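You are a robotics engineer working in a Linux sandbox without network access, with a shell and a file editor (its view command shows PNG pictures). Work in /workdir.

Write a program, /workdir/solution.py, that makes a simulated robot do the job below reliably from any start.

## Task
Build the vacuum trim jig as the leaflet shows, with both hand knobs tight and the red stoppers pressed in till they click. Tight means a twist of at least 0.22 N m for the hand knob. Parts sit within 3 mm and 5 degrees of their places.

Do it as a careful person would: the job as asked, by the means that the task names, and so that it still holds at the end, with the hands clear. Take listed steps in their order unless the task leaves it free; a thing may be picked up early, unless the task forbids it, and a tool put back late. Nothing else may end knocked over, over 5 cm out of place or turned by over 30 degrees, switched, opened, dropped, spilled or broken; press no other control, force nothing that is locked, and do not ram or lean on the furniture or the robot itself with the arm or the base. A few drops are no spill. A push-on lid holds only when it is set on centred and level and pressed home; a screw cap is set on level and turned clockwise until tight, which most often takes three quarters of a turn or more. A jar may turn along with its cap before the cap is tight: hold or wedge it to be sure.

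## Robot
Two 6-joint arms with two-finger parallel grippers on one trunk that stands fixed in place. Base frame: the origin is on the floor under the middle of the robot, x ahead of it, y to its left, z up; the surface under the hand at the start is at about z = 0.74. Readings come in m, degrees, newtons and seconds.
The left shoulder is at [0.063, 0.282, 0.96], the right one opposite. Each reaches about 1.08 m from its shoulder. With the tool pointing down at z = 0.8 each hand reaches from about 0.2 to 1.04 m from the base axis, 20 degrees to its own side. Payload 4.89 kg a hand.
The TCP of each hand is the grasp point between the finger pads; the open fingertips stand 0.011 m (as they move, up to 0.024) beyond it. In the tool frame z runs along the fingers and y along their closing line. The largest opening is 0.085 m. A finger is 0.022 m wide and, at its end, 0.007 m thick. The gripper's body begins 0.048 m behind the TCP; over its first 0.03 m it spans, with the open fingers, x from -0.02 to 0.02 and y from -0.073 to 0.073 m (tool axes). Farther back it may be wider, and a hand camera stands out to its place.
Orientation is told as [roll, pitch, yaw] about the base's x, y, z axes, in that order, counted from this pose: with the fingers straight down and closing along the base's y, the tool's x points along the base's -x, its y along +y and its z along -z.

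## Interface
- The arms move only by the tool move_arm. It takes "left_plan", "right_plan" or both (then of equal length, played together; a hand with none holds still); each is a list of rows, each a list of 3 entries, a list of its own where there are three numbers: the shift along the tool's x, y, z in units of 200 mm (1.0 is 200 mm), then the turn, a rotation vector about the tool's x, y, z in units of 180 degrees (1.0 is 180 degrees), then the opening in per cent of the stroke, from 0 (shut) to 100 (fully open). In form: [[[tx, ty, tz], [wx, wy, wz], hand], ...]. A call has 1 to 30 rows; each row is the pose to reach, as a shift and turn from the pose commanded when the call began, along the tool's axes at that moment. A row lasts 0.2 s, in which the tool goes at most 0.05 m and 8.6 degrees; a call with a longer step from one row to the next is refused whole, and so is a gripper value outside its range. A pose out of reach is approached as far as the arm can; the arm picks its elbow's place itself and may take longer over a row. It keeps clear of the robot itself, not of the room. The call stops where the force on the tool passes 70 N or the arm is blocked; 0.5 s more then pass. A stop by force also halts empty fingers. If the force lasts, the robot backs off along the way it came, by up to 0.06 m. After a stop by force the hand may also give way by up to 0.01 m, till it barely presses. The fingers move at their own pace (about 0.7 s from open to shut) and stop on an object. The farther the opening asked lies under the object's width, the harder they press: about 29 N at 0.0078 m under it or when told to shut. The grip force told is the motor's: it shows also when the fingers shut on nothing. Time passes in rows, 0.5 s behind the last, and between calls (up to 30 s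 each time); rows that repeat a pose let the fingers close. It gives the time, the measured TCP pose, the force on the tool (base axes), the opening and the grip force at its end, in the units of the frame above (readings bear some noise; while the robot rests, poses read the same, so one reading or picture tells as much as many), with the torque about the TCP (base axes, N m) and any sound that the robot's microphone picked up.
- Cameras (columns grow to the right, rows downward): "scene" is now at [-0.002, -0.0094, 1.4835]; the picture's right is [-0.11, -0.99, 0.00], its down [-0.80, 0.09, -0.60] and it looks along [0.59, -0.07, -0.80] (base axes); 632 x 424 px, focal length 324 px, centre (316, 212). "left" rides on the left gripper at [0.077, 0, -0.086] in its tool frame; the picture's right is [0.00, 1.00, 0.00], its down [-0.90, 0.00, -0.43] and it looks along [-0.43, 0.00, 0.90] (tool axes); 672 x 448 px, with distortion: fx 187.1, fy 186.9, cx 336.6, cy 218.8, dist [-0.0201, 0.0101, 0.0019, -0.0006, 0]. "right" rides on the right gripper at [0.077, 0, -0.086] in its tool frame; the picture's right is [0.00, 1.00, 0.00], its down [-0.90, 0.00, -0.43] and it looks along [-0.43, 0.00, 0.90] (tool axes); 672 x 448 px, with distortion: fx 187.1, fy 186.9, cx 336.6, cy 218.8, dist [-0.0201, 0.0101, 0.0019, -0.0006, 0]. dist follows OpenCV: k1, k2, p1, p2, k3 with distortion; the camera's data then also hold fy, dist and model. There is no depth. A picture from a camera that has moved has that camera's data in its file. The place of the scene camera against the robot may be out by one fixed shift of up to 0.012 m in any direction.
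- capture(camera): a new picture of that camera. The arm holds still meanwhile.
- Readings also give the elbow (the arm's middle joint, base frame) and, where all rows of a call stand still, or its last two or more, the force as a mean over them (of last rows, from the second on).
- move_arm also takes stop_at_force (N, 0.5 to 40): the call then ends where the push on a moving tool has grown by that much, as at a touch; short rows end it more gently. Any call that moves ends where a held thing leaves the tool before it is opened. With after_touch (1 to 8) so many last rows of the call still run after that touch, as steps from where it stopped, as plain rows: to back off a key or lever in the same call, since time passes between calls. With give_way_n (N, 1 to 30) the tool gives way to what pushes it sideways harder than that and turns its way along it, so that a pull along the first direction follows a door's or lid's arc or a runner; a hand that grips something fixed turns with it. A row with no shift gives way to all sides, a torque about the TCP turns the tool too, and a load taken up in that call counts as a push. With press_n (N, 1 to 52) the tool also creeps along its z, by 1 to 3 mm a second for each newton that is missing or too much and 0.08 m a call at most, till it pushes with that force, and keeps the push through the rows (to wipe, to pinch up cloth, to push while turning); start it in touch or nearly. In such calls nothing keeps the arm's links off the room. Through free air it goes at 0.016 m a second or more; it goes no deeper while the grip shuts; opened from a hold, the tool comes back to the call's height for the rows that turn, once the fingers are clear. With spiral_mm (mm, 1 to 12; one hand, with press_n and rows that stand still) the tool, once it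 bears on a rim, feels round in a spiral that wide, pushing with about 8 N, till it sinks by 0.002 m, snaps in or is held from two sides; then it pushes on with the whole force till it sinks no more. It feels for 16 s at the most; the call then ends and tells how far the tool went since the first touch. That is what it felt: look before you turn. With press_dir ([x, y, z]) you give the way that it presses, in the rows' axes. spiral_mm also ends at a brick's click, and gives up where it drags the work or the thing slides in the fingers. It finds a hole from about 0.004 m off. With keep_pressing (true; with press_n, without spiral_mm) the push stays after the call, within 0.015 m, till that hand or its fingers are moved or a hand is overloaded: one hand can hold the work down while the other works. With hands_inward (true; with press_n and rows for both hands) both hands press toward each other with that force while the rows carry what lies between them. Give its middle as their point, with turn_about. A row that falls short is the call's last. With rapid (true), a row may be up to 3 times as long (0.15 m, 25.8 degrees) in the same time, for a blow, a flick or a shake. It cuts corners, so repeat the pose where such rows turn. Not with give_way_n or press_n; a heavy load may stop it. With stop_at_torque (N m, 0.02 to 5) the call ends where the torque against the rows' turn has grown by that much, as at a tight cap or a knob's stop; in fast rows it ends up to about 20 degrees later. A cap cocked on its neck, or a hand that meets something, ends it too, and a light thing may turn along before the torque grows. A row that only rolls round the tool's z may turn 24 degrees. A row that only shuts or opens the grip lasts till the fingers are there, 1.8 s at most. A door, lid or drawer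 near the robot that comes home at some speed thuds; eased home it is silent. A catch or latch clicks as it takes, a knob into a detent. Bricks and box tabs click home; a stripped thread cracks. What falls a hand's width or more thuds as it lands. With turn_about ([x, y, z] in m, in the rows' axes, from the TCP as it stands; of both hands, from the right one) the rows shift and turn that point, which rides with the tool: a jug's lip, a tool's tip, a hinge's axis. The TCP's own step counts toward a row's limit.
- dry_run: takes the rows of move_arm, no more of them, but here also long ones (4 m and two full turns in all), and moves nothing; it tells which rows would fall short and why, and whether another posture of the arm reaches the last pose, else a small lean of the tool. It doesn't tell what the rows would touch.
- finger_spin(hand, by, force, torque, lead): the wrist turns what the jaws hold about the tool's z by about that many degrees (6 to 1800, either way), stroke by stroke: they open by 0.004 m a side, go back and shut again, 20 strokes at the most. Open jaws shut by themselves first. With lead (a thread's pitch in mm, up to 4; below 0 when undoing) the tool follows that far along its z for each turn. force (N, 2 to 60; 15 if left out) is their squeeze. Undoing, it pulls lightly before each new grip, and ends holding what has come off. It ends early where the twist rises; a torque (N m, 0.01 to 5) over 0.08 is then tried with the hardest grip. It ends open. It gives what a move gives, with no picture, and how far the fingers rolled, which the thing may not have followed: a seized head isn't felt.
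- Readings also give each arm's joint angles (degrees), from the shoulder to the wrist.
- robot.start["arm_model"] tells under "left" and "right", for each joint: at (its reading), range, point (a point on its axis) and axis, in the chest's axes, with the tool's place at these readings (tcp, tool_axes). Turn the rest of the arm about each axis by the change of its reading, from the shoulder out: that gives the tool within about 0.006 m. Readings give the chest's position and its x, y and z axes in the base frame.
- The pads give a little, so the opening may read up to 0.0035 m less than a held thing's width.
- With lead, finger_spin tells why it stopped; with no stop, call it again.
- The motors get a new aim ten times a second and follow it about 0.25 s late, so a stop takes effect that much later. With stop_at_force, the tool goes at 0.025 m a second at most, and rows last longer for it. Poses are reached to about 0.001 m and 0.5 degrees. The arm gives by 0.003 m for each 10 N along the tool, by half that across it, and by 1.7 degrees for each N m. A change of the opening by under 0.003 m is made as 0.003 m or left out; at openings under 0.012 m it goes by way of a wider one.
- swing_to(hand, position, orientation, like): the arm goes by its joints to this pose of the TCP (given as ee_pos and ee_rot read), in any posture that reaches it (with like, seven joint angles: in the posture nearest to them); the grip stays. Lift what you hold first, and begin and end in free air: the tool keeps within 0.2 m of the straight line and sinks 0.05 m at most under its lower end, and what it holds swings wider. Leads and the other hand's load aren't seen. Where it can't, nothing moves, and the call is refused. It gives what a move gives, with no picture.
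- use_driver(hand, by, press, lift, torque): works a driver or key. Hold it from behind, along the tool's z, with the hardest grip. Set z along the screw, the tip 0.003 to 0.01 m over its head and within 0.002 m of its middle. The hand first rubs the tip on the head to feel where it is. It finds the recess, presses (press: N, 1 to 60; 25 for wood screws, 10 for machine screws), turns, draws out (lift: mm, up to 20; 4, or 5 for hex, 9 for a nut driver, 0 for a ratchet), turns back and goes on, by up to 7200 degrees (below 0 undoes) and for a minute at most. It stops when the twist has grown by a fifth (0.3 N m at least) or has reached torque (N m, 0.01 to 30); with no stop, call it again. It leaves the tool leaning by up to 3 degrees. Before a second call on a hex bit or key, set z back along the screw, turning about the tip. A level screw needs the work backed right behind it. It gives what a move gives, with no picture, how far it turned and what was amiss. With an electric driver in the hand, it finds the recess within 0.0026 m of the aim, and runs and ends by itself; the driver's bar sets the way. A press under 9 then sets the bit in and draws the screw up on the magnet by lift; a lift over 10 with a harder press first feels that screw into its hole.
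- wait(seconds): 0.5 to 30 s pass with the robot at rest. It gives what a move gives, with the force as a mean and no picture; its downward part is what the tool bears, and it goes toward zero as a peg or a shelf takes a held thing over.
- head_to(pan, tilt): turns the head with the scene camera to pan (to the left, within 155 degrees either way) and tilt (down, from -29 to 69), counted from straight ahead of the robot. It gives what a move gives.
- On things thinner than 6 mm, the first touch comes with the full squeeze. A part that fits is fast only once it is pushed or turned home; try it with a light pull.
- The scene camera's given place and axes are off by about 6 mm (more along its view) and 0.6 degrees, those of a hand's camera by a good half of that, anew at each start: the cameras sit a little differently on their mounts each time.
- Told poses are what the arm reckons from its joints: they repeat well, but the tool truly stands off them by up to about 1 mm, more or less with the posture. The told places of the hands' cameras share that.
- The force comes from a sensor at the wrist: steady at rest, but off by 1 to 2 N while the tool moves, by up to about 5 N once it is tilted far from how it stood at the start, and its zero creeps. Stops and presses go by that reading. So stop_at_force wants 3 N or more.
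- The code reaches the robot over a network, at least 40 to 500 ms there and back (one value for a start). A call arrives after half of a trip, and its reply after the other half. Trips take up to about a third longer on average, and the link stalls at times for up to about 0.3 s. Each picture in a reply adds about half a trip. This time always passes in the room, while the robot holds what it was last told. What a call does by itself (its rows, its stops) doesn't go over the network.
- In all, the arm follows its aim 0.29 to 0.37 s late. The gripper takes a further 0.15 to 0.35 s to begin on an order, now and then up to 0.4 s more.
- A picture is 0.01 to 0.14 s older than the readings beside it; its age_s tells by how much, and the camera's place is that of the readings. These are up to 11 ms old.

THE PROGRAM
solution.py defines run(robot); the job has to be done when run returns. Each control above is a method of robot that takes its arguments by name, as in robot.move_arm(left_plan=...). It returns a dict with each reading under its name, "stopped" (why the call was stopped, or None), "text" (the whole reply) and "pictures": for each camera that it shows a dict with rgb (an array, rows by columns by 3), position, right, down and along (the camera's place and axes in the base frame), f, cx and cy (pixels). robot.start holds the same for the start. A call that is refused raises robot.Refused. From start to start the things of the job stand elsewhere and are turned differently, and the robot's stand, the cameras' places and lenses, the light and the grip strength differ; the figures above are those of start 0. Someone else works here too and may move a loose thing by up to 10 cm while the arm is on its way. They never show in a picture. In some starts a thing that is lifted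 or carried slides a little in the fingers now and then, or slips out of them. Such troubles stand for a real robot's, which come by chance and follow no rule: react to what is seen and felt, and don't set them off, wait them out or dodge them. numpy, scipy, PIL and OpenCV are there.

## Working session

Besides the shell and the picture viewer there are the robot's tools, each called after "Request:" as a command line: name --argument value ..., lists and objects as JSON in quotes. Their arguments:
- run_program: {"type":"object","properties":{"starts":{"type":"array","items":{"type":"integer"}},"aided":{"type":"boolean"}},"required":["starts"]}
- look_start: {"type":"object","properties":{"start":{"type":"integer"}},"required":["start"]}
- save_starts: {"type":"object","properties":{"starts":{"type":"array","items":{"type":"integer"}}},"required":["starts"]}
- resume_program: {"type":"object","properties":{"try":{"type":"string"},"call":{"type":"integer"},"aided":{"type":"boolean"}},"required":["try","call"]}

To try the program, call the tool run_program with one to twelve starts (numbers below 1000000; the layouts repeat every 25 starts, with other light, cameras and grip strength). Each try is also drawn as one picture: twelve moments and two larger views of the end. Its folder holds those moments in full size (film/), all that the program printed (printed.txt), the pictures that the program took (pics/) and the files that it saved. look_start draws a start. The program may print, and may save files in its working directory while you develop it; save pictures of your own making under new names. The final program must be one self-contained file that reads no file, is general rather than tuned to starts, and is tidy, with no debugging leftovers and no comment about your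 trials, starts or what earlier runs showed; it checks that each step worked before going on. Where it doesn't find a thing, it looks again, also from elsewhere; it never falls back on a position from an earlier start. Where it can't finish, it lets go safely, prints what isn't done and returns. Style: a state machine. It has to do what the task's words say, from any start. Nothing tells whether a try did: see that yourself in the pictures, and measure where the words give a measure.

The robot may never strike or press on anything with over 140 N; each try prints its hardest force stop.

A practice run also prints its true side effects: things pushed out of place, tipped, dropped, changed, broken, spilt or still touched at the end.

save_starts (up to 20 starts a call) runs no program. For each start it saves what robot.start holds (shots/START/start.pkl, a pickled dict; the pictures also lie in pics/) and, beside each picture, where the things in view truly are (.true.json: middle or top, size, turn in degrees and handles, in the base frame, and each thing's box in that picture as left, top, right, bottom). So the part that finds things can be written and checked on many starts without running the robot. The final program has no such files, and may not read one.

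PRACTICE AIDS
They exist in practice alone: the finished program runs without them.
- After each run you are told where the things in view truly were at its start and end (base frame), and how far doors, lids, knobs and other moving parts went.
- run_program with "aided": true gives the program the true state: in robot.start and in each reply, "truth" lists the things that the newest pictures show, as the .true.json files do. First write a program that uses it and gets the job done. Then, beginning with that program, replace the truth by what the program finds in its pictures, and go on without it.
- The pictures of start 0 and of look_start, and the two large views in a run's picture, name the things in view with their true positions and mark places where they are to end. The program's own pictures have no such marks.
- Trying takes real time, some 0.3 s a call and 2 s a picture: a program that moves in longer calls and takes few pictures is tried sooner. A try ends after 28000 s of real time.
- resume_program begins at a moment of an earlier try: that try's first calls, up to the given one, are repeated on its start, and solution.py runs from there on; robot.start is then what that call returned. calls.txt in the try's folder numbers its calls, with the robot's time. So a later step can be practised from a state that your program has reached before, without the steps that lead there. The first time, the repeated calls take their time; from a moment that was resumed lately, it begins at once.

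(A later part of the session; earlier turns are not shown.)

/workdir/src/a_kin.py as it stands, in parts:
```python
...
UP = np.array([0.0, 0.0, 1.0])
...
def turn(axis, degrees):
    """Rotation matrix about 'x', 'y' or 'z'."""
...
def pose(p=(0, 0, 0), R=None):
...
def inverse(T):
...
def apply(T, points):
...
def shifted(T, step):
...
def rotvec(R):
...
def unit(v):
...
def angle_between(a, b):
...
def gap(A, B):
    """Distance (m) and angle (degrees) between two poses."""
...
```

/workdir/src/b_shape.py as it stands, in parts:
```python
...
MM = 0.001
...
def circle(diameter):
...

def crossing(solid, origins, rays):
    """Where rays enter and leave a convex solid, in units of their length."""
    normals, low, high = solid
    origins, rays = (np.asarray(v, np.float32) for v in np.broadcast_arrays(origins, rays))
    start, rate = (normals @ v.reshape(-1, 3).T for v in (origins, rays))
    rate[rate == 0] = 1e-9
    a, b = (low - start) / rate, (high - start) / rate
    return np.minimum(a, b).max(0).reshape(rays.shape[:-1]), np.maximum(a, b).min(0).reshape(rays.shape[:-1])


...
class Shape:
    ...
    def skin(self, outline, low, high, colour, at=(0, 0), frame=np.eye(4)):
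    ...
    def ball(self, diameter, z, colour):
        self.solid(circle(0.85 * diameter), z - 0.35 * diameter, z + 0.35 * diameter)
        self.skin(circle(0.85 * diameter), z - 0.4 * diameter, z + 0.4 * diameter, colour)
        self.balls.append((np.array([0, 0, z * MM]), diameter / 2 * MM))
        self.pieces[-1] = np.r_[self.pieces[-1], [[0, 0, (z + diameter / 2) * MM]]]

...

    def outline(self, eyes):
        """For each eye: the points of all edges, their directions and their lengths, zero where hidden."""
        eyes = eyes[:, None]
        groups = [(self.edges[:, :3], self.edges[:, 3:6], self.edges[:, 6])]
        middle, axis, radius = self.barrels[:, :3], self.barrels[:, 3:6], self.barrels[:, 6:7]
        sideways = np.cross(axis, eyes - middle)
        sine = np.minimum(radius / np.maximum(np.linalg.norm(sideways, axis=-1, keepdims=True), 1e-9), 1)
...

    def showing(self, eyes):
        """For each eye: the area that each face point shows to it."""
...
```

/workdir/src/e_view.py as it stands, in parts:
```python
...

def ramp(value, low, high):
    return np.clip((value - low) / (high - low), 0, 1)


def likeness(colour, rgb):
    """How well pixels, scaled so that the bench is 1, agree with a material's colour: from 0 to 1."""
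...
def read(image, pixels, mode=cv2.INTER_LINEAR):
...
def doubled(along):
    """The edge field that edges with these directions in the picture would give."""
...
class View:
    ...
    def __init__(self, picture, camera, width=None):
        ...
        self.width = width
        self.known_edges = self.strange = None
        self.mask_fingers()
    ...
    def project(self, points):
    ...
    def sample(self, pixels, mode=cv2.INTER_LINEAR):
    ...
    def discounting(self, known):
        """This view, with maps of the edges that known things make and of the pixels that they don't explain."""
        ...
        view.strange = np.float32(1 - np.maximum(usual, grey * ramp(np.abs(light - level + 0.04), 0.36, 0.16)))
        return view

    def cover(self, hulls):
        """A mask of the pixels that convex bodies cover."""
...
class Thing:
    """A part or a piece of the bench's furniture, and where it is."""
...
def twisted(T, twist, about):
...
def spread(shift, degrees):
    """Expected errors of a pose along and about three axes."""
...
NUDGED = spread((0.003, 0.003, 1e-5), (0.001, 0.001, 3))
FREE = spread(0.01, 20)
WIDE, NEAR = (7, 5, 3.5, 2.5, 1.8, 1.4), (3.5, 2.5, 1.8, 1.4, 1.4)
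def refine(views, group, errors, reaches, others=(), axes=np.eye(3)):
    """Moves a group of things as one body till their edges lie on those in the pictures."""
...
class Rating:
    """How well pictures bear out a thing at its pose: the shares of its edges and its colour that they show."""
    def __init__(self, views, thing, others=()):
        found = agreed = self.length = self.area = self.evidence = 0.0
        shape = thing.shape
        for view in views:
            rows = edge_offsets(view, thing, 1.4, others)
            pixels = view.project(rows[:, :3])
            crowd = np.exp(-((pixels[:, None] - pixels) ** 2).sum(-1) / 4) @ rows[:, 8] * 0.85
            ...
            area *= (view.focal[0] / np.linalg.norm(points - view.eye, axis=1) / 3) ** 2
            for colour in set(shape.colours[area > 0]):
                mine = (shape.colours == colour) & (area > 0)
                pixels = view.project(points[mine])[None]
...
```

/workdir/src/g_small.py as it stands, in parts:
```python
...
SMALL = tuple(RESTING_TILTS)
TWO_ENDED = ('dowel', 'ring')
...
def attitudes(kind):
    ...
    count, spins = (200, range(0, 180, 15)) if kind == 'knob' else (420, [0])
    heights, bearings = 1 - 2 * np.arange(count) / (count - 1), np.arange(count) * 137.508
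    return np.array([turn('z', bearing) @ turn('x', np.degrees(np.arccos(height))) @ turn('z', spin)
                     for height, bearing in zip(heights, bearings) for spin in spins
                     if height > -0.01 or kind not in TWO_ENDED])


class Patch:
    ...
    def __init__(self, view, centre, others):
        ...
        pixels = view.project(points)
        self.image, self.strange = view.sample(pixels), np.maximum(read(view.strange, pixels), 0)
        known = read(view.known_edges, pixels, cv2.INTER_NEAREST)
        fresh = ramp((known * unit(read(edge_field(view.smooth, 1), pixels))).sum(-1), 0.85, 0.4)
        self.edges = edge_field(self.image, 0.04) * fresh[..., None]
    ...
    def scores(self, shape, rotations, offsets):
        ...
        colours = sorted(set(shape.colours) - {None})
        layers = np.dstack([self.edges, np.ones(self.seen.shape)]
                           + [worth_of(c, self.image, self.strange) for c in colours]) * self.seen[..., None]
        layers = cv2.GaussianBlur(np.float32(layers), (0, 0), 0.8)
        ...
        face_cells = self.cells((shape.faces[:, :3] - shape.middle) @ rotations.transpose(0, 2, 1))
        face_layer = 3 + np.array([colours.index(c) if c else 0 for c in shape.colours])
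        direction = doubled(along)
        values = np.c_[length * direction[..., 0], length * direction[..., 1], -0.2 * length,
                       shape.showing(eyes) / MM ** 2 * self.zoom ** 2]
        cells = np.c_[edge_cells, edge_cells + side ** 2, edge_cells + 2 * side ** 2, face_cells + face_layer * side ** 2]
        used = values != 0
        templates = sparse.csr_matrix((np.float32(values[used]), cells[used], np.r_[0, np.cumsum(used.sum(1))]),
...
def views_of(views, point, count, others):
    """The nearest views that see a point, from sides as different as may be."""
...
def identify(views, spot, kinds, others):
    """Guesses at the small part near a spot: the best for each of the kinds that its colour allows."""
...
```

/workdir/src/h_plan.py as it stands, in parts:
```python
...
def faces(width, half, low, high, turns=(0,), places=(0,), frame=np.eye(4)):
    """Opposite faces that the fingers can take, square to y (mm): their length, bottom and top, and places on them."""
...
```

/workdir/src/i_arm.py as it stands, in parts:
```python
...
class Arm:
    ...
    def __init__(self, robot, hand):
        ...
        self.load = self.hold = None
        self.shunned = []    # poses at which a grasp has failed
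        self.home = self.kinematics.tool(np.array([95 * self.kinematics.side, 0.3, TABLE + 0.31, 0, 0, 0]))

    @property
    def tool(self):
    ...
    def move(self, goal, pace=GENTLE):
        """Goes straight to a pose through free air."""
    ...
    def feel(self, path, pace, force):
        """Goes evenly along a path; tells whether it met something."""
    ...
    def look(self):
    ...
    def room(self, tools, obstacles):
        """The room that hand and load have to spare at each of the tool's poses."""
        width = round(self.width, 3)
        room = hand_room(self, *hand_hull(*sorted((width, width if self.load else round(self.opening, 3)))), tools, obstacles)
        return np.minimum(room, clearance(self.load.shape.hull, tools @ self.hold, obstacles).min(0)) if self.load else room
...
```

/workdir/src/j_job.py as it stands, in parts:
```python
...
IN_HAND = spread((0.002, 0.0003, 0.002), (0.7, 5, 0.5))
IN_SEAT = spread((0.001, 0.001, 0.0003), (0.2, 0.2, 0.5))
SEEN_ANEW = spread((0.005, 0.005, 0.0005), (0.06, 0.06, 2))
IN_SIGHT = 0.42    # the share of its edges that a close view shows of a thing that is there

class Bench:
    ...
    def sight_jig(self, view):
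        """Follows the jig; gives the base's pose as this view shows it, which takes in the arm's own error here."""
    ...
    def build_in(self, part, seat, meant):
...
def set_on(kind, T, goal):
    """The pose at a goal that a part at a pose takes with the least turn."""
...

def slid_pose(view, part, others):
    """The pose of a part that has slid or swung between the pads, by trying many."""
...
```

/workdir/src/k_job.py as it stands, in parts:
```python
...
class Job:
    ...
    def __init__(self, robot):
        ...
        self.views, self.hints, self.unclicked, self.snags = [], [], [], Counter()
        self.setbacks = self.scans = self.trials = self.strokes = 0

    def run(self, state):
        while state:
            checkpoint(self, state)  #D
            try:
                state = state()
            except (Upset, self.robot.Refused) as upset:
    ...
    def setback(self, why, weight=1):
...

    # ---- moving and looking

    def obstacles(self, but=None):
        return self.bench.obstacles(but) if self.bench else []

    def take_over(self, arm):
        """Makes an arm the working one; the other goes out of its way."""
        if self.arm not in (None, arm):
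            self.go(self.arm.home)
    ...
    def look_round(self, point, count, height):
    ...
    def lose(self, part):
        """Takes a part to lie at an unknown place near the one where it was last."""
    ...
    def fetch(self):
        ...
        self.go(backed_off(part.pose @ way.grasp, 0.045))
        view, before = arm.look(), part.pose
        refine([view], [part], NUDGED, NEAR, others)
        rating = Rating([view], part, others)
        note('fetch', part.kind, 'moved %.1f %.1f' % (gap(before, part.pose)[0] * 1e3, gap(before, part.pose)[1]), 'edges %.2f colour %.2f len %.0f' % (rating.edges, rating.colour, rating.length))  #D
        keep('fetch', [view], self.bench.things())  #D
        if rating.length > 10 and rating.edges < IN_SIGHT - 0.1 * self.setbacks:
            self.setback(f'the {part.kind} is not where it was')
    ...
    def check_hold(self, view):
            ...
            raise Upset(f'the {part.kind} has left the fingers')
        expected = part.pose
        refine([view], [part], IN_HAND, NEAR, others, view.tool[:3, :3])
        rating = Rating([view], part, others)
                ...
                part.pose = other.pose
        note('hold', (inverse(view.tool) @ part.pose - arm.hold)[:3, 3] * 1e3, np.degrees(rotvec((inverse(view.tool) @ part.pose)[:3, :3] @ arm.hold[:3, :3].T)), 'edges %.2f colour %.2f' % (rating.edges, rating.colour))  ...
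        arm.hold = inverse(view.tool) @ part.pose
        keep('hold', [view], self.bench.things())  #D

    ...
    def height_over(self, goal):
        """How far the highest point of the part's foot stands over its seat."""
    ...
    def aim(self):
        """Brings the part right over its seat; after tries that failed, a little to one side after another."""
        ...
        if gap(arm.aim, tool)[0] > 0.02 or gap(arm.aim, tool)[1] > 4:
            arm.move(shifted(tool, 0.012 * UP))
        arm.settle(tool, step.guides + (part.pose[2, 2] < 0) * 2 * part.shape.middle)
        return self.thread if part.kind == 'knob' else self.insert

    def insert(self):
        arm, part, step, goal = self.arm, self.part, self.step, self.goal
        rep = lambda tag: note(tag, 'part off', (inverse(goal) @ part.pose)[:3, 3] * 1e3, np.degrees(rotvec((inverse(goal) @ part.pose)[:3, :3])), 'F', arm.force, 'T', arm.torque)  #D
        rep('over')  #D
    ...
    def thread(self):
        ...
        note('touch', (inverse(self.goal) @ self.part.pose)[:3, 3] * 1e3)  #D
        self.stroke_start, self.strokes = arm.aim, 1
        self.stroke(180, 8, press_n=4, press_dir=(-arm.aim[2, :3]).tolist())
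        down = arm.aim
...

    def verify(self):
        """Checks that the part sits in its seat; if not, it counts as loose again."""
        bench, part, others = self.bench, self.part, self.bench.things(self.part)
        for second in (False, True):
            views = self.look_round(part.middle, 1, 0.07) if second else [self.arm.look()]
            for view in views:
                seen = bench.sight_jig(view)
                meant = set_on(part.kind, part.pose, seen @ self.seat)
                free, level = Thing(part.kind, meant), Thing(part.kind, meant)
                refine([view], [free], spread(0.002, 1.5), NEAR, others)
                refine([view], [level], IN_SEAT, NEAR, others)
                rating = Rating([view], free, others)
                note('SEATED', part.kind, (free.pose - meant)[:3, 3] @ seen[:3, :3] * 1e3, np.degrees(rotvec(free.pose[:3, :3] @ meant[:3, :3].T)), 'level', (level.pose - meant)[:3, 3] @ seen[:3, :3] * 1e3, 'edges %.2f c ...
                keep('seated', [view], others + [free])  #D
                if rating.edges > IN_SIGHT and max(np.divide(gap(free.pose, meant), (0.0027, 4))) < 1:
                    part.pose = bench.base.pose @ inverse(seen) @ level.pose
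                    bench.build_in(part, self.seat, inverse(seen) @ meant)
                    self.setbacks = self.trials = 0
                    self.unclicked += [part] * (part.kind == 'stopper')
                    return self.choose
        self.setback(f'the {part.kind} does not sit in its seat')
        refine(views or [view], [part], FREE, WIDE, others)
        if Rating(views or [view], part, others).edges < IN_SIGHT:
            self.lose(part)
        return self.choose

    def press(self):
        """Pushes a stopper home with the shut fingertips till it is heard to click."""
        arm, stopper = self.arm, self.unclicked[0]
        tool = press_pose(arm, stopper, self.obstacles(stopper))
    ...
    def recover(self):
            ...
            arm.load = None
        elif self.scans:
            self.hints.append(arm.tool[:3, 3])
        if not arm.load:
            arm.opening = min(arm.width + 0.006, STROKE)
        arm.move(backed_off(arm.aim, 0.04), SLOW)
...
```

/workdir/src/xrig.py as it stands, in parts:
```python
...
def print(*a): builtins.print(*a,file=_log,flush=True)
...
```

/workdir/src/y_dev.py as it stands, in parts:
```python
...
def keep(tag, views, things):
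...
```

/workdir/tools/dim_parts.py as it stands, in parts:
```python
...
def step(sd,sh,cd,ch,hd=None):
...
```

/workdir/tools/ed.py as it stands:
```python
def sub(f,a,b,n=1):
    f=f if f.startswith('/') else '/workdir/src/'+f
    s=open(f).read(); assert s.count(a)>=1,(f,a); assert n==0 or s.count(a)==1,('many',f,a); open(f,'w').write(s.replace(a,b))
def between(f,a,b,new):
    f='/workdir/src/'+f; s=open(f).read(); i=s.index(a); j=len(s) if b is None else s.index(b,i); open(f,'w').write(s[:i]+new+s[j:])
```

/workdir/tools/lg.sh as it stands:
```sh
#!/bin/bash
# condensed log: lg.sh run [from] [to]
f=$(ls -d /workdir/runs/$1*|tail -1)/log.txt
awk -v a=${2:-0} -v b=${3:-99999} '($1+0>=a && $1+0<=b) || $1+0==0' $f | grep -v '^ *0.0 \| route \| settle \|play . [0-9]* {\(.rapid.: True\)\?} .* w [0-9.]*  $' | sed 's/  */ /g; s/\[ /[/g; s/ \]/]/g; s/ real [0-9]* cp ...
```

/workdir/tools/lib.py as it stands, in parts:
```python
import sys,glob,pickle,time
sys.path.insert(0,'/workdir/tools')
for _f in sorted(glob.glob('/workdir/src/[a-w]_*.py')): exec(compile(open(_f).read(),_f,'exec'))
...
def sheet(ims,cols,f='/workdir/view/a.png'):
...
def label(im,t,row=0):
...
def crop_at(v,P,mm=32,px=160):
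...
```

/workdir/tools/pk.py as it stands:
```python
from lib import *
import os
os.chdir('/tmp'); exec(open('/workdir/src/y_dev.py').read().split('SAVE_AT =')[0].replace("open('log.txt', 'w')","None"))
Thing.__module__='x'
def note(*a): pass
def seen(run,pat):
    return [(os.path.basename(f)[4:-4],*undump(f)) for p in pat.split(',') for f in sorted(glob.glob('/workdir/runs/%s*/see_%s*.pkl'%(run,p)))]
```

```bash
cd /workdir; cat > /tmp/p.py <<'E'
import sys; sys.path.insert(0,'/workdir/tools')
from ed import *
between('j_job.py','def slid_pose(',None,'''def held_pose(view, part, others):
    """The pose of a part between the pads: as it was, unless the view clearly shows that it has slid or swung."""
    small = part.kind in SMALL
    view, clear = (view.discounting(others), 0.6) if small else (view, IN_SIGHT)
    axes, swing = view.tool[:3, :3], min(0.006 / part.shape.radius, 0.2)

    def attempt(slide, reaches):
        x, z, pitch = slide
        trial = Thing(part.kind, twisted(part.pose, np.r_[axes @ (x, 0, z), pitch * axes[:, 1]], apply(view.tool, (0, 0, 0.012))))
        refine([view], [trial], IN_HAND, reaches, others, axes)
        distance, angle = gap(trial.pose, part.pose)
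        return Rating([view], trial, others).edges - 5 * distance - angle / 400, trial.pose

    worth, T = attempt((0, 0, 0), NEAR)
    note('held %.2f' % worth)  #D
    if worth > clear:
        return T
    slides = product((-0.01, -0.005, 0, 0.005, 0.01), (-0.004, 0, 0.004, 0.009), np.arange(-3, 4) * swing)
    best, T = max((attempt(slide, (5, 3, 1.8, 1.4)) for slide in slides), key=lambda entry: entry[0])
    note('SLID? %.2f -> %.2f' % (worth, best), gap(T, part.pose))  #D
    return T if best > max(clear, worth + 0.12) else part.pose
''')
sub('j_job.py',"IN_SIGHT = 0.42    # the share of its edges that a close view shows of a thing that is there",
"IN_SIGHT, FAINT = 0.42, 0.21    # the least share of its edges that a close view shows of a thing, and of a small dull one")
between('k_job.py',"        expected = part.pose\n        refine([view], [part], IN_HAND","        note('hold'","""        part.pose = held_pose(view, part, others)
""")
sub('k_job.py',""", 'edges %.2f colour %.2f' % (rating.edges, rating.colour))  #D
        arm.hold = inverse""",""")  #D
        arm.hold = inverse""")
sub('k_job.py',"""            arm.move(shifted(tool, 0.012 * UP))
        arm.settle""","""            arm.move(shifted(tool, 0.012 * UP))
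        if part.kind in SMALL and not self.trials and arm.feel([tool], (0.003, 2), 4):
            note('HANGS LOW %.1f' % ((arm.tool[2, 3] - tool[2, 3]) * 1e3))  #D
            arm.hold = inverse(arm.tool) @ shifted(part.pose, (step.entry - self.height_over(self.goal)) * UP)
            part.pose = arm.tool @ arm.hold
            return self.withdraw
        arm.settle""")
sub('k_job.py',"""        self.stroke_start, self.strokes = arm.aim, 1
""","""        grip = shifted(self.goal, (self.step.entry - 0.0007) * UP) @ self.transfer.grasp
        self.stroke_start, self.strokes = shifted(arm.aim, (grip[2, 3] - arm.aim[2, 3]) * UP), 1
""")
between('k_job.py',"    def verify(self):","    def press(self):",'''    def verify(self):
        """Checks that the part sits in its seat; if not, it counts as loose again. A knob has shown it by its twist."""
        bench, part, others = self.bench, self.part, self.bench.things(self.part)
        small, views = part.kind in SMALL, []
        for second in (False, True):
            for view in self.look_round(part.middle, 1, 0.07) if second else [self.arm.look()]:
                seen = bench.sight_jig(view)
                views.append(view.discounting(others) if small else view)
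                meant = set_on(part.kind, part.pose, seen @ self.seat)
                free, level = Thing(part.kind, meant), Thing(part.kind, meant)
                refine(views[-1:], [free], spread(0.002, 1.5), NEAR, others)
                refine(views[-1:], [level], IN_SEAT, NEAR, others)
                rating = Rating(views[-1:], free, others)
                note('SEATED', part.kind, (free.pose - meant)[:3, 3] @ seen[:3, :3] * 1e3, np.degrees(rotvec(free.pose[:3, :3] @ meant[:3, :3].T)), 'level', (level.pose - meant)[:3, 3] @ seen[:3, :3] * 1e3, 'edges %.2f colour %.2f' % (rating.edges, rating.colour))  #D
                keep('seated', [view], others + [free])  #D
                in_place = rating.edges > (FAINT if small else IN_SIGHT) and max(np.divide(gap(free.pose, meant), (0.0027, 4))) < 1
                if in_place or part.kind == 'knob':
                    part.pose = bench.base.pose @ inverse(seen) @ (level.pose if rating.edges > IN_SIGHT else meant)
                    bench.build_in(part, self.seat, inverse(seen) @ meant)
                    self.setbacks = self.trials = 0
                    self.unclicked += [part] * (part.kind == 'stopper')
                    return self.choose
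        self.setback(f'the {part.kind} does not sit in its seat')
        refine(views, [part], FREE, WIDE, others)
        if Rating(views, part, others).edges < IN_SIGHT:
            self.lose(part)
        return self.choose

''')
sub('k_job.py',"""        view, before = arm.look(), part.pose
        refine([view], [part], NUDGED, NEAR, others)
""","""        view, before = arm.look().discounting(others), part.pose
        refine([view], [part], NUDGED, NEAR, others)
""")
sub('k_job.py',"if rating.length > 10 and rating.edges < IN_SIGHT - 0.1 * self.setbacks:","if rating.length > 10 and rating.edges < (FAINT if part.kind in SMALL else IN_SIGHT) - 0.05 * self.setbacks:")
E
python /tmp/p.py; cat > tools/t_fetch.py <<'E'
from pk import *
from collections import defaultdict
R=defaultdict(list)
rng=np.random.default_rng(0)
for run in ('036_start106','036_start109','036_start111','036_start115','035_start20'):
  for name,views,things in seen(run,'*fetch'):
    v=views[0]; part=min([t for t in things if t.kind not in ('base','rack','rest','leaflet')],key=lambda t:np.linalg.norm(t.middle-apply(v.tool,(0,0,0.06))))
    if part.kind not in SMALL: continue
    others=[t for t in things if t is not part]; w=v.discounting(others)
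    th=Thing(part.kind,part.pose); refine([w],[th],NUDGED,NEAR,others); a=Rating([w],th,others); b=Rating([v],part,others)
    es=[]
    for k in range(6):
        t2=Thing(part.kind,shifted(part.pose,turn('z',60*k)@(0.014,0,0))); refine([w],[t2],NUDGED,NEAR,others); es.append(Rating([w],t2,others).edges)
    R[part.kind].append((a.edges,b.edges,max(es),np.median(es),gap(th.pose,part.pose)[0]*1e3))
for k in sorted(R):
    a=np.array(R[k]); print(k,len(a),*[np.percentile(a[:,j],(0,50,100)) for j in range(5)],sep=' ')
E
export OMP_NUM_THREADS=1 OPENBLAS_NUM_THREADS=1; python tools/t_fetch.py
```

```text
   0.0 began Sat Dec 26 14:59:11 2026
ball 11 [0.34 0.45 0.56] [0.34 0.46 0.56] [0.11 0.16 0.18] [0.08 0.1  0.15] [0.01 0.02 0.51]
bushing 8 [0.6  0.76 0.83] [0.59 0.79 0.83] [0.07 0.12 0.22] [0.04 0.09 0.1 ] [0.01 0.02 0.11]
dowel 6 [0.44 0.48 0.61] [0.47 0.49 0.62] [0.14 0.19 0.25] [0.06 0.09 0.13] [0.02 0.03 0.3 ]
knob 21 [0.39 0.61 0.73] [0.37 0.61 0.73] [0.18 0.24 0.38] [0.08 0.17 0.28] [0.   0.01 0.11]
ring 6 [0.7  0.87 0.9 ] [0.7  0.88 0.9 ] [0.08 0.12 0.17] [0.07 0.09 0.12] [0.   0.01 0.02]
stopper 7 [0.72 0.82 0.86] [0.72 0.84 0.85] [0.04 0.13 0.18] [0.01 0.05 0.1 ] [0.02 0.04 0.18]
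```

```bash
cd /workdir; cat > /tmp/p.py <<'E'
import sys; sys.path.insert(0,'/workdir/tools')
from ed import *
sub('j_job.py',"FAINT = 0.42, 0.21","FAINT = 0.42, 0.24")
sub('i_arm.py',"""        self.shunned = []    # poses at which a grasp has failed
""","""        self.shunned = []    # poses at which a grasp has failed
        self.headroom = 0    # kept over all known things, against what may lie on them unseen
""")
sub('i_arm.py',"""        width = round(self.width, 3)
        room = hand_room""","""        width, tools = round(self.width, 3), pose(-self.headroom * UP) @ tools
        room = hand_room""")
sub('k_job.py',"""        while state:
            checkpoint""","""        while state:
            for arm in self.arms:
                arm.headroom = self.headroom(state)
            checkpoint""")
sub('k_job.py',"""    # ---- moving and looking

""","""    # ---- moving and looking

    def headroom(self, state):
        \"\"\"How high the hands keep over known things: a part that is lost, or that they ran into, may lie on top.\"\"\"
        missing = set(self.bench.missing()) if self.scans and state in (self.search, self.survey) else set()
        return max(0.085 * bool(missing - set(SMALL)), 0.04 * bool(missing), 0.03 * min(self.knocks, 2))

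""")
sub('k_job.py',"self.setbacks = self.scans = self.trials = self.strokes = 0","self.setbacks = self.knocks = self.scans = self.trials = self.strokes = 0")
sub('k_job.py',"""        elif self.scans:
            self.hints.append(arm.tool[:3, 3])
""","""        elif self.scans:
            self.hints.append(arm.tool[:3, 3])
            self.knocks += bool(arm.reading['stopped'])
""")
sub('k_job.py',"""                    self.setbacks = self.trials = 0
""","""                    self.setbacks = self.knocks = self.trials = 0
""")
E
python /tmp/p.py; ls runs/036_start115/*.pkl | tail -30 | xargs -n1 basename | tr '\n' ' '; W=170 tools/lg.sh 036_start115 | grep -E 'found|missing|inspect [a-z]* moved|search \[|SETBACK|GONE' | head -90
```

```text
see_0330_survey.pkl see_0373_survey.pkl state_0066_91.7.pkl state_0072_130.6.pkl state_0078_144.2.pkl state_0087_169.9.pkl state_0116_207.2.pkl state_0122_217.4.pkl state_0130_237.2.pkl state_0145_263.8.pkl state_0153_282.1.pkl state_0166_308.3.pkl state_0175_332.0.pkl state_0199_364.5.pkl state_0203_369.9.pkl state_0209_378.1.pkl state_0215_393.8.pkl state_0221_409.0.pkl state_0228_432.1.pkl state_0234_442.5.pkl state_0240_458.2.pkl state_0244_487.8.pkl state_0250_498.3.pkl state_0299_564.8.pkl state_0306_598.7.pkl state_0312_613.5.pkl state_0318_629.5.pkl state_0324_642.9.pkl state_0330_657.9.pkl state_0373_712.6.pkl  91.7 found rack [0.27 -172.13 12.5] tilt 0
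 91.7 found long wall [-208.51 24.91 31.5] tilt 0
 91.7 found long wall [-278.57 -33.09 31.5] tilt 0
 91.7 found nest [492.45 -80.36 13.99] tilt 0
 91.7 found gasket [-424.94 -105.84 16.] tilt 0
 91.7 found crown [294.54 -142.78 11.] tilt 0
 91.7 found plain wall [251.38 86.84 27.5] tilt 0
 91.7 found baffle [171.88 141.75 27.5] tilt 0
 91.7 found hose wall [253.42 -30.39 27.5] tilt 0
 91.7 found bushing [-62.44 -245.79 12.13] tilt 0
 91.7 found bushing [230.65 29.24 11.95] tilt 0
 91.7 found knob [235.46 -160.52 14.98] tilt 180
 91.7 found ring [287.46 -226.82 5.13] tilt 0
 91.7 found knob [-229.22 -215.37 9.29] tilt 102
 91.7 found stopper [-7.41 -251.37 10.53] tilt 0
 91.7 found stopper [-182. -148.14 10.54] tilt 0
 91.7 found ring [-131.89 -206.92 24.16] tilt 0
 91.7 found ball [-200.59 -240.42 19.91] tilt 0
 91.7 found ball [111.26 -237.77 19.94] tilt 0
 91.7 found dowel [49.76 149.63 16.93] tilt 0
 91.7 missing ['dowel']
 91.7 search [416. -263. 15.]
 130.6 missing ['dowel']
 130.6 search [360. 249. 15.01]
 144.2 found dowel [365.69 281.8 8.84] tilt 90
 144.2 missing []
 157.6 inspect ball moved 0.2 0.0 tilt 0 ball 22/0.49 ball 22/0.50 dowel 5/0.27 ring -20/0.26
 207.2 SETBACK 1 the ball does not sit in its seat
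 207.2 search [-151.22 -64.14 40.]
 217.4 found ball [-167.1 -53.1 32.74] tilt 92
 217.4 missing []
 225.9 inspect ball moved 0.3 0.0 tilt 0 ball 22/0.43 ball 23/0.43 dowel 11/0.26 ring -21/0.24
 252.4 SETBACK 2 the ball had to be put down too often
 269.4 inspect ball moved 0.6 0.1 tilt 0 ball 17/0.41 ball 17/0.43 dowel 5/0.26 ring -16/0.31
 296.0 SETBACK 3 the ball had to be put down too often
 313.5 inspect ball moved 1.4 0.1 tilt 0 ball 13/0.38 ball 16/0.41 dowel 3/0.24 ring -1/0.22
 356.1 SETBACK 4 the ball had to be put down too often
 369.9 inspect ball moved 17.2 68.8 tilt 69 ball -7/0.10 ball 5/0.19 dowel 13/0.35 ring -10/0.32
 369.9 SETBACK 5 the ball is not where it was
 369.9 search [380.91 114.81 15.]
 378.1 found dowel [369.36 127.5 4.68] tilt 90
 378.1 missing ['ball', 'dowel']
 378.1 search [49.76 149.63 15.]
 393.8 found dowel [49.12 150.33 17.13] tilt 0
 393.8 missing ['ball']
 393.8 search [365.69 281.8 15.01]
 409.0 GONE dowel
 409.0 found dowel [364.67 278.16 12.96] tilt 61
 409.0 found ball [412.74 286.29 18.66] tilt 37
 409.0 missing []
 432.1 inspect ball moved 1.2 3.4 tilt 92 ball -119/0.10
 432.1 SETBACK 6 the ball is not where it was
 432.1 search [-167.1 -53.1 40.]
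 442.5 missing ['ball']
 458.2 inspect ball moved 4.8 37.4 tilt 0 ball 9/0.22 ball 13/0.17 dowel -6/0.22 ring -27/0.25
 458.2 SETBACK 9 the hand finds no way to take the ball
 487.8 inspect ball moved 3.7 0.0 tilt 0 ball 8/0.15 ball 11/0.21 dowel -33/0.21 ring -41/0.22
 487.8 SETBACK 10 the ball is not where it was
 487.8 search [409.55 282.87 15.01]
 498.3 GONE dowel
 498.3 found dowel [364.7 282.73 4.59] tilt 90
 498.3 missing ['ball', 'ball']
 498.3 SETBACK 13 no ball was found
 564.8 missing ['ball', 'ball']
 564.8 search [-188. -27. 15.]
 598.7 missing ['ball', 'ball']
 598.7 search [364. 129. 15.]
 613.5 GONE dowel
 613.5 found dowel [365.23 123.18 4.52] tilt 90
 613.5 missing ['ball', 'ball']
 613.5 search [-16. -115. 15.]
 629.5 missing ['ball', 'ball']
 629.5 search [84. 5. 40.]
 642.9 missing ['ball', 'ball']
 642.9 search [-76. 5. 40.]
 657.9 missing ['ball', 'ball']
 657.9 SETBACK 16 no ball was found
 712.6 GONE dowel
 712.6 found dowel [-17.88 -117.96 17.03] tilt 0
 712.6 missing ['ball', 'ball']
```

```bash
cd /workdir; export OMP_NUM_THREADS=1 OPENBLAS_NUM_THREADS=1; cat > /tmp/v.py <<'E'
import sys; sys.path.insert(0,'/workdir/tools')
from pk import *
ims=[]
S=seen('036_start115','*inspect,*survey')
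S=sorted(S,key=lambda s:s[0]); print([s[0] for s in S])
frame=S[0][2][0].pose
def add(names,P):
    for name,views,things in S:
        if name[:4] in names:
            for v in views_of(views,apply(frame,np.array(P)*1e-3),3,[]):
                im=crop_at(v,apply(frame,np.array(P)*1e-3),36,190)
                if im is not None: ims.append(label(im,name+' %.0f'%(1e3*np.linalg.norm(v.eye-apply(frame,np.array(P)*1e-3)))))
add(['0203','0209'],(369,124,7)); add(['0122'],(-167,-53,33)); add(['0066'],(-200.6,-240.4,20)); add(['0066'],(-17.9,-118,17)); add(['0066'],(49.8,149.6,17))
sheet(ims,6)
E
python /tmp/v.py
```

```text
   0.0 began Sat Dec 26 14:59:50 2026
['0066_survey', '0072_survey', '0078_survey', '0083_inspect', '0122_survey', '0126_inspect', '0149_inspect', '0170_inspect', '0203_inspect', '0209_survey', '0215_survey', '0221_survey', '0228_inspect', '0234_survey', '0240_inspect', '0244_inspect', '0250_survey', '0299_survey', '0306_survey', '0312_survey', '0318_survey', '0324_survey', '0330_survey', '0373_survey']
```

View /workdir/view/a.png

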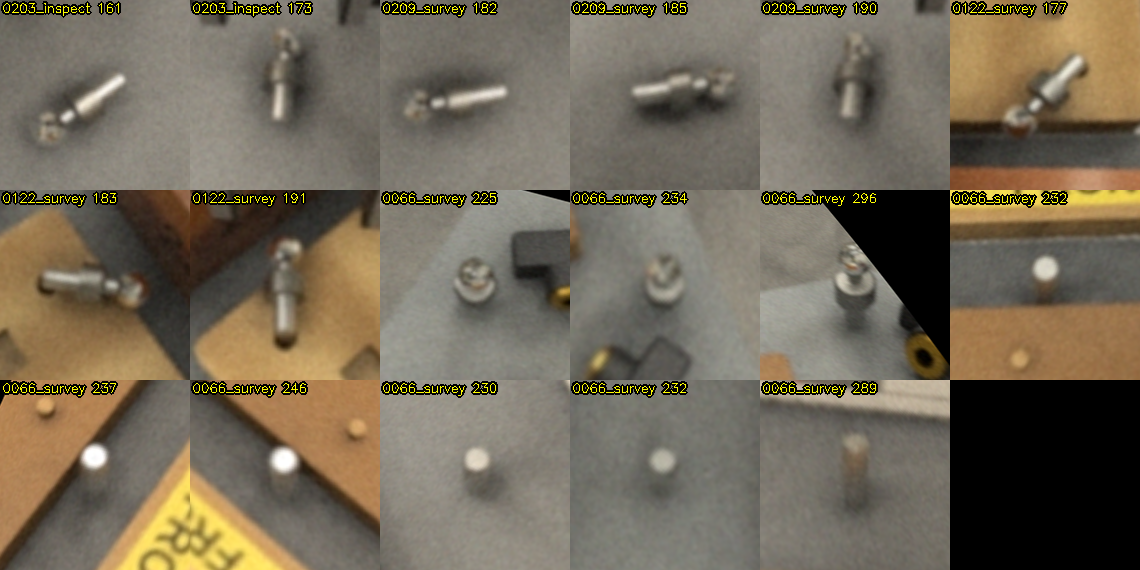

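```bash
cd /workdir; cat tools/t_small.py; cat tools/t_small3.py | head -40; cat tools/t_plan.py; ls /tmp/*.npy; ls -la view/*.pkl
```

```text
from lib import *
for s in map(int,sys.argv[1:]):
    d=calibrated(s); t0=time.time(); V=d['views']; reg=Region(d['bench'],(-0.52,0.52),(-0.275,0.25)); out=[]
    known=[Thing(*k) for k in pickle.load(open(f'/workdir/view/big{s}.pkl','rb'))]
    F=find_small(V,SMALL*2,known,reg); t=time.time()-t0; line=''; V=[v.discounting(known) for v in V]
    for kind in SMALL:
        line+=' | '+kind[:2]
        for th in F:
            if th.kind!=kind: continue
            g=Guess(views_of(V,th.middle,4,known),th,known); err=truth_err(d,th); tilt=angle_between(th.pose[:3,2],UP)
            line+=' %.0f'%g.worth+('/%.0f'%tilt if tilt>1 else '')+('?' if err[0]>8 else '!%.0f'%err[0] if err[0]>2.2 else '')+('t%.0f'%err[2] if err[0]<8 and abs(err[2])>3 else '')
    miss=[t['name'] for t in d['things'] if NAMES.get(t['name']) in SMALL and not any(np.linalg.norm(th.middle-t['centre'])<0.006 for th in F)]
    print(s,'%.0fs'%t,len(F),line,miss or '',flush=True); pickle.dump([(t.kind,t.pose) for t in F],open(f'/workdir/view/small{s}.pkl','wb'))
from lib import *
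# doubtful and odd finds, as crops without and with overlay
ims=[]
for s in map(int,sys.argv[1:]):
    d=calibrated(s); V=d['views']; out=pickle.load(open(f'/workdir/view/small{s}.pkl','rb'))
    known=[Thing(*k) for k in pickle.load(open(f'/workdir/view/big{s}.pkl','rb'))]
    for i,P,G in out:
        if not G: continue
        kind,T,e=G[0][:3]; th=Thing(kind,T); err=truth_err(d,th)
        if err[0]<2.2 or e<11 or (kind in('stopper','bushing') and e>50) or (kind=='knob' and e>70): continue
        for v in views_of(V,th.middle,2,known):
            uv=v.project(th.middle); ims.append(label(label(draw(v,[th],2.5,(uv[0]-30,uv[1]-30,uv[0]+30,uv[1]+30),colour=(255,0,255)),f's{s} #{i} {kind} {e:.0f}'),'%s %.2f'%((apply(inverse(d['bench']),th.middle)*1e3).round().astype(int),G[0][3]),1))
    for t in d['things']:
        if NAMES.get(t['name']) in SMALL and not any(G and G[0][0]==NAMES[t['name']] and np.linalg.norm(Thing(*G[0][:2]).middle-t['centre'])<0.006 for i,P,G in out):
            near=min([(np.linalg.norm(P-t['centre']),i,[(g[0],round(max(g[2],-99))) for g in G]) for i,P,G in out])
            print(s,'missed',t['name'],t['tilt'],(apply(inverse(d['bench']),t['centre'])*1e3).round(),'spot %.0f mm'%(near[0]*1e3),near[1:])
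sheet(ims,12)
from lib import *
import lib
class R:
    Refused=KeyError
def make(s):
    d=calibrated(s); r=R(); r.start=d['start']; job=Job(r)
    job.arms=[a for a in job.arms if np.linalg.norm((a.kinematics.shoulder-d['base'][:3,3])[:2])<0.97]
    W=[Thing(*k) for f in('big','small') for k in pickle.load(open(f'/workdir/view/{f}{s}.pkl','rb'))]
    b=Bench.__new__(Bench); b.base=next(t for t in W if t.kind=='base'); b.built=[b.base]; b.frame=d['bench']; b.backdrop=Thing('backdrop',b.frame)
    b.fixtures=[t for t in W if t.kind in('leaflet','rest')]; b.loose=[t for t in W if t.kind not in('base','leaflet','rest')]; b.seats={}
    b.open_seats=[(step, seat) for step in LEAFLET for seat in step.seats]; job.bench=b
    return job
if __name__=='__main__':
  for s in map(int,sys.argv[1:]):
    job=make(s); b=job.bench; t0=time.time(); line=''; hop=0; slow=0
    while b.open_seats:
        step=job.step=b.open_seats[0][0]; mine=[t for t in b.loose if t.kind==step.kind]
        if not mine: line+=' | no '+step.kind; b.open_seats.pop(0); continue
        th=job.part=min(mine,key=lambda t:job.snags[t]); t1=time.time(); job.setbacks=0; job.failure=None
        nxt=job.plan(); tr=job.transfer; slow=max(slow,time.time()-t1); kind=th.kind
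        tl=lambda T:angle_between((T@tr.grasp)[:3,2],-UP)
        relay=job.seat is None
        if tr.cost>5.5 or relay: line+=' | %s %s %.1f t%.0f/%.0f'%(kind,tr.arm.hand[0],tr.cost,tl(tr.start),tl(tr.end))+(' R%.0f>%.0f'%(angle_between(tr.start[:3,2],UP),angle_between(tr.end[:3,2],UP)) if relay else '')
        if nxt!=job.fetch or hop>4:
            line+=' BAD'
            if job.snags[th]<2 and len(mine)>1 and hop<=4: continue
            job.seat=b.open_seats[0][1]; th.pose=b.base.pose@job.seat; b.build_in(th,job.seat,job.seat); hop=0; continue
        if relay:
            hop+=1; th.pose=tr.end; tilt=angle_between(th.pose[:3,2],UP); want=min(RESTING_TILTS.get(kind,(0,)),key=lambda t:abs(t-tilt))
            if abs(want-tilt)>3:
                line+=' falls%d'%want
                if kind=='knob': th.pose=pose(th.pose[:3,3],turn('z',40)@turn('x',want))
                else: ax=unit(np.cross(UP,th.pose[:3,2])); th.pose=pose(th.pose[:3,3],from_rotvec(ax*np.radians(want-tilt))@th.pose[:3,:3])
            th.pose=shifted(th.pose,(TABLE-th.corners[:,2].min())*UP); continue
        hop=0; th.pose=shifted(tr.end,-job.drop*UP); b.build_in(th,job.seat,job.seat)
        if kind=='nest':
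            tools=[pose(apply(b.base.pose, seat[:3, 3] + 0.055 * UP), FINGERS_DOWN) for st, seat in b.open_seats if st.kind == 'knob']
            sh=shift_into_reach(b.base,tools,job.arms,[t for t in job.obstacles() if t not in b.built])
            if sh.any(): line+=' | shift %.0f'%(np.linalg.norm(sh)*1e3); b.move_jig(shifted(b.base.pose,sh))
    print(s,'%.0fs/%.0f'%(time.time()-t0,slow),line,flush=True)
/tmp/steel.npy
-rw-r--r-- 1 agent agent   12332 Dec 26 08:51 view/bad0.pkl
-rw-r--r-- 1 agent agent    8541 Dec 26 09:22 view/bad1.pkl
-rw-r--r-- 1 agent agent    2203 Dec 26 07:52 view/big0.pkl
-rw-r--r-- 1 agent agent    2203 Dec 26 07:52 view/big1.pkl
-rw-r--r-- 1 agent agent    2203 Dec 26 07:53 view/big10.pkl
-rw-r--r-- 1 agent agent    2203 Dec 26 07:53 view/big11.pkl
-rw-r--r-- 1 agent agent    2203 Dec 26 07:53 view/big12.pkl
-rw-r--r-- 1 agent agent    2203 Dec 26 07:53 view/big13.pkl
-rw-r--r-- 1 agent agent    2203 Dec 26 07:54 view/big14.pkl
-rw-r--r-- 1 agent agent    2203 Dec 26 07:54 view/big15.pkl
-rw-r--r-- 1 agent agent    2203 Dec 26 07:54 view/big16.pkl
-rw-r--r-- 1 agent agent    2203 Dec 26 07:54 view/big17.pkl
-rw-r--r-- 1 agent agent    2203 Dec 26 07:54 view/big18.pkl
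-rw-r--r-- 1 agent agent    2203 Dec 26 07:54 view/big19.pkl
-rw-r--r-- 1 agent agent    2203 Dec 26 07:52 view/big2.pkl
-rw-r--r-- 1 agent agent    2203 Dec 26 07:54 view/big20.pkl
-rw-r--r-- 1 agent agent    2203 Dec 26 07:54 view/big21.pkl
-rw-r--r-- 1 agent agent    2203 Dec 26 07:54 view/big22.pkl
-rw-r--r-- 1 agent agent    2203 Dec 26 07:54 view/big23.pkl
-rw-r--r-- 1 agent agent    2203 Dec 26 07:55 view/big24.pkl
-rw-r--r-- 1 agent agent    2203 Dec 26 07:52 view/big3.pkl
-rw-r--r-- 1 agent agent    2203 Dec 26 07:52 view/big4.pkl
-rw-r--r-- 1 agent agent    2203 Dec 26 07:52 view/big5.pkl
-rw-r--r-- 1 agent agent    2203 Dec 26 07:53 view/big6.pkl
-rw-r--r-- 1 agent agent    2203 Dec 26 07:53 view/big7.pkl
-rw-r--r-- 1 agent agent    2203 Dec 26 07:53 view/big8.pkl
-rw-r--r-- 1 agent agent    2203 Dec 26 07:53 view/big9.pkl
-rw-r--r-- 1 agent agent 8338900 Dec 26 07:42 view/col.pkl
-rw-r--r-- 1 agent agent   16524 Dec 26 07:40 view/mounts.pkl
-rw-r--r-- 1 agent agent    2127 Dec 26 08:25 view/small0.pkl
-rw-r--r-- 1 agent agent    2127 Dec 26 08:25 view/small1.pkl
-rw-r--r-- 1 agent agent    1963 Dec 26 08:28 view/small10.pkl
-rw-r--r-- 1 agent agent    2127 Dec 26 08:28 view/small11.pkl
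-rw-r--r-- 1 agent agent    2127 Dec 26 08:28 view/small12.pkl
-rw-r--r-- 1 agent agent    2127 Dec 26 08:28 view/small13.pkl
-rw-r--r-- 1 agent agent    2127 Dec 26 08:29 view/small14.pkl
-rw-r--r-- 1 agent agent    2127 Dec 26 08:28 view/small15.pkl
-rw-r--r-- 1 agent agent    1963 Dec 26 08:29 view/small16.pkl
-rw-r--r-- 1 agent agent    2127 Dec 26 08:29 view/small17.pkl
-rw-r--r-- 1 agent agent    2127 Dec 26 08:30 view/small18.pkl
-rw-r--r-- 1 agent agent    2127 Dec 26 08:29 view/small19.pkl
-rw-r--r-- 1 agent agent    2127 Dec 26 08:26 view/small2.pkl
-rw-r--r-- 1 agent agent    2127 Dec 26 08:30 view/small20.pkl
-rw-r--r-- 1 agent agent    2127 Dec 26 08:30 view/small21.pkl
-rw-r--r-- 1 agent agent    2127 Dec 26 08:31 view/small22.pkl
-rw-r--r-- 1 agent agent    2127 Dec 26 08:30 view/small23.pkl
-rw-r--r-- 1 agent agent    2127 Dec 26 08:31 view/small24.pkl
-rw-r--r-- 1 agent agent    2127 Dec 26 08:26 view/small3.pkl
-rw-r--r-- 1 agent agent    2127 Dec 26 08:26 view/small4.pkl
-rw-r--r-- 1 agent agent    2127 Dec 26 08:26 view/small5.pkl
-rw-r--r-- 1 agent agent    2127 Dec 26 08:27 view/small6.pkl
-rw-r--r-- 1 agent agent    2127 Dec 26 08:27 view/small7.pkl
-rw-r--r-- 1 agent agent    2127 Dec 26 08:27 view/small8.pkl
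-rw-r--r-- 1 agent agent    2127 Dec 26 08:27 view/small9.pkl
```

```bash
cd /workdir; export OMP_NUM_THREADS=1 OPENBLAS_NUM_THREADS=1; mkdir -p view/old; cp view/small*.pkl view/old/; cp -r src /tmp/src_before_steel; cat > /tmp/p.py <<'E'
import sys; sys.path.insert(0,'/workdir/tools')
from ed import *
sub('b_shape.py',"""        self.skin(circle(0.85 * diameter), z - 0.4 * diameter, z + 0.4 * diameter, colour)
""","""        normals = evenly_turned(60)[:, :, 2]
        self.faces = np.r_[self.faces, np.c_[(normals * diameter / 2 + z * UP) * MM, normals, np.full(60, np.pi * (diameter * MM) ** 2 / 60)]]
        self.colours = np.r_[self.colours, np.full(60, colour, object)]
""")
sub('b_shape.py',"""def crossing(""",'''def evenly_turned(count):
    """Rotations whose z axes point evenly all round, the first one up."""
    return np.array([turn('z', 137.508 * k) @ turn('x', np.degrees(np.arccos(1 - 2 * k / (count - 1)))) for k in range(count)])


def crossing(''')
sub('b_shape.py',"""    def outline(self, eyes):""",'''    def gleam(self, eyes, ups, areas):
        """For each eye: the areas of the face points, weighed by how much more than others they mirror the ceiling."""
        normals, sights = self.faces[:, 3:6], unit(eyes[:, None] - self.faces[:, :3])
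        mirrored = 2 * (sights * normals).sum(-1, keepdims=True) * normals - sights
        gleam, areas = np.clip((mirrored * ups[:, None]).sum(-1), -0.3, 0.7), areas * (self.colours == 'steel')
        return areas * (gleam - (areas * gleam).sum(1, keepdims=True) / (areas.sum(1, keepdims=True) + 1e-12))

    def outline(self, eyes):''')
sub('g_small.py',"""    heights, bearings = 1 - 2 * np.arange(count) / (count - 1), np.arange(count) * 137.508
    return np.array([turn('z', bearing) @ turn('x', np.degrees(np.arccos(height))) @ turn('z', spin)
                     for height, bearing in zip(heights, bearings) for spin in spins
                     if height > -0.01 or kind not in TWO_ENDED])
""","""    return np.array([R @ turn('z', spin) for R in evenly_turned(count) for spin in spins
                     if R[2, 2] > -0.01 or kind not in TWO_ENDED])
""")
sub('e_view.py',"self.known_edges = self.strange = None","self.known_edges = self.strange = self.shine = None")
sub('e_view.py',"""        return view

    def cover""","""        view.shine = np.float32(np.clip(light - level, -0.5, 0.5 * likeness('steel', rgb)) * (1 - np.minimum(usual, 1)))
        return view

    def cover""")
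sub('e_view.py',"""            for colour in set(shape.colours[area > 0]):
""","""            if view.shine is not None and 'steel' in shape.colours:
                gleam = shape.gleam(apply(inverse(thing.pose), view.eye)[None], thing.pose[None, 2, :3], area[None])[0]
                self.evidence += GLOSS * gleam @ read(view.shine, view.project(points)[None])[0]
                self.gloss += gleam @ read(view.shine, view.project(points)[None])[0]  #D
            for colour in set(shape.colours[area > 0]):
""")
sub('e_view.py',"        shape = thing.shape\n        for view in views:\n","        shape = thing.shape\n        self.gloss = 0  #D\n        for view in views:\n")
sub('e_view.py',"\n\n\ndef ramp(","\nGLOSS = 3.0    # the weight of steel's lights and shades against its edges and its colour\n\n\ndef ramp(")
sub('g_small.py',"""        self.image, self.strange = view.sample(pixels), np.maximum(read(view.strange, pixels), 0)
""","""        self.image, self.strange = view.sample(pixels), np.maximum(read(view.strange, pixels), 0)
        self.shine = read(view.shine, pixels)
""")
sub('g_small.py',"""[self.edges, np.ones(self.seen.shape)]
""","""[self.edges, np.ones(self.seen.shape), self.shine]
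""")
sub('g_small.py',"face_layer = 3 + np.array","face_layer = 4 + np.array")
sub('g_small.py',"""        direction = doubled(along)
        values = np.c_[length * direction[..., 0], length * direction[..., 1], -0.2 * length,
                       shape.showing(eyes) / MM ** 2 * self.zoom ** 2]
        cells = np.c_[edge_cells, edge_cells + side ** 2, edge_cells + 2 * side ** 2, face_cells + face_layer * side ** 2]
""","""        direction, areas = doubled(along), shape.showing(eyes) / MM ** 2 * self.zoom ** 2
        values = np.c_[length * direction[..., 0], length * direction[..., 1], -0.2 * length,
                       GLOSS * shape.gleam(eyes, rotations[:, 2], areas), areas]
        cells = np.c_[edge_cells, edge_cells + side ** 2, edge_cells + 2 * side ** 2,
                      face_cells + 3 * side ** 2, face_cells + face_layer * side ** 2]
""")
E
python /tmp/p.py; cat > /tmp/v.py <<'E'
import sys; sys.path.insert(0,'/workdir/tools')
from pk import *
S=sorted(seen('036_start115','*inspect,*survey'),key=lambda s:s[0]); frame=S[0][2][0].pose
for names,P in ((['0203','0209','0312'],(369,124,10)),(['0122'],(-167,-53,35)),(['0066','0083'],(-200.6,-240.4,20)),(['0066'],(-17.9,-118,17)),(['0066'],(49.8,149.6,17)),(['0078','0221','0250'],(365,281,10)),(['0221','0240'],(412,286,15))):
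  for name,views,things in S:
    if name[:4] in names:
        p=apply(frame,np.array(P)*1e-3); oth=[t for t in things if np.linalg.norm(t.middle-p)>0.025 or t.kind not in SMALL]
        G=identify([v.discounting(oth) for v in views_of(views,p,6,oth)],p,['ball','dowel','ring'],oth)
        print(name,P,' | '.join('%s %.0f gl %.1f e%.2f t%.0f'%(g.thing.kind,g.worth,g.rating.gloss,g.rating.edges,angle_between(g.thing.pose[:3,2],UP)) for g in G))
E
python /tmp/v.py
```

```text
   0.0 began Sat Dec 26 15:01:33 2026
0203_inspect (369, 124, 10) ball 38 gl 8.5 e0.28 t92 | dowel 12 gl 3.4 e0.24 t86 | ring -4 gl 2.1 e0.32 t74
0209_survey (369, 124, 10) ball 41 gl 8.5 e0.30 t92 | dowel 18 gl 4.1 e0.23 t60 | ring 12 gl 3.4 e0.31 t74
0312_survey (369, 124, 10) ball 47 gl 10.1 e0.26 t92 | dowel 32 gl 5.3 e0.31 t90 | ring 8 gl 3.8 e0.27 t69
0122_survey (-167, -53, 35) ball 61 gl 10.0 e0.33 t92 | dowel 36 gl 5.5 e0.29 t90 | ring -10 gl 2.6 e0.29 t77
0066_survey (-200.6, -240.4, 20) ball 62 gl 4.8 e0.58 t0 | dowel 12 gl 2.1 e0.30 t0 | ring -18 gl 1.8 e0.24 t90
0083_inspect (-200.6, -240.4, 20) ball 30 gl 3.5 e0.47 t0 | dowel 17 gl 3.4 e0.28 t0 | ring -11 gl 2.9 e0.27 t0
0066_survey (-17.9, -118, 17) ball -2 gl 0.5 e0.18 t0 | dowel 51 gl 7.0 e0.49 t0 | ring -11 gl 4.9 e0.16 t89
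0066_survey (49.8, 149.6, 17) ball -1 gl 0.8 e0.19 t0 | dowel 38 gl 4.5 e0.51 t0 | ring -18 gl 0.7 e0.17 t0
0078_survey (365, 281, 10) ball 32 gl 7.0 e0.18 t66 | dowel 21 gl 2.5 e0.21 t57 | ring 12 gl 8.2 e0.13 t90
0221_survey (365, 281, 10) ball 21 gl 7.6 e0.18 t104 | dowel 39 gl 4.3 e0.34 t62 | ring -8 gl 4.2 e0.20 t90
0250_survey (365, 281, 10) ball 12 gl 4.9 e0.19 t56 | dowel 16 gl 4.9 e0.35 t72 | ring 2 gl 2.3 e0.35 t76
0221_survey (412, 286, 15) ball 19 gl 2.1 e0.19 t0 | dowel 29 gl 5.0 e0.29 t80 | ring 12 gl 7.2 e0.22 t90
0240_inspect (412, 286, 15) ball 24 gl 5.4 e0.19 t102 | dowel 11 gl 4.0 e0.24 t63 | ring 9 gl 7.8 e0.24 t84
```

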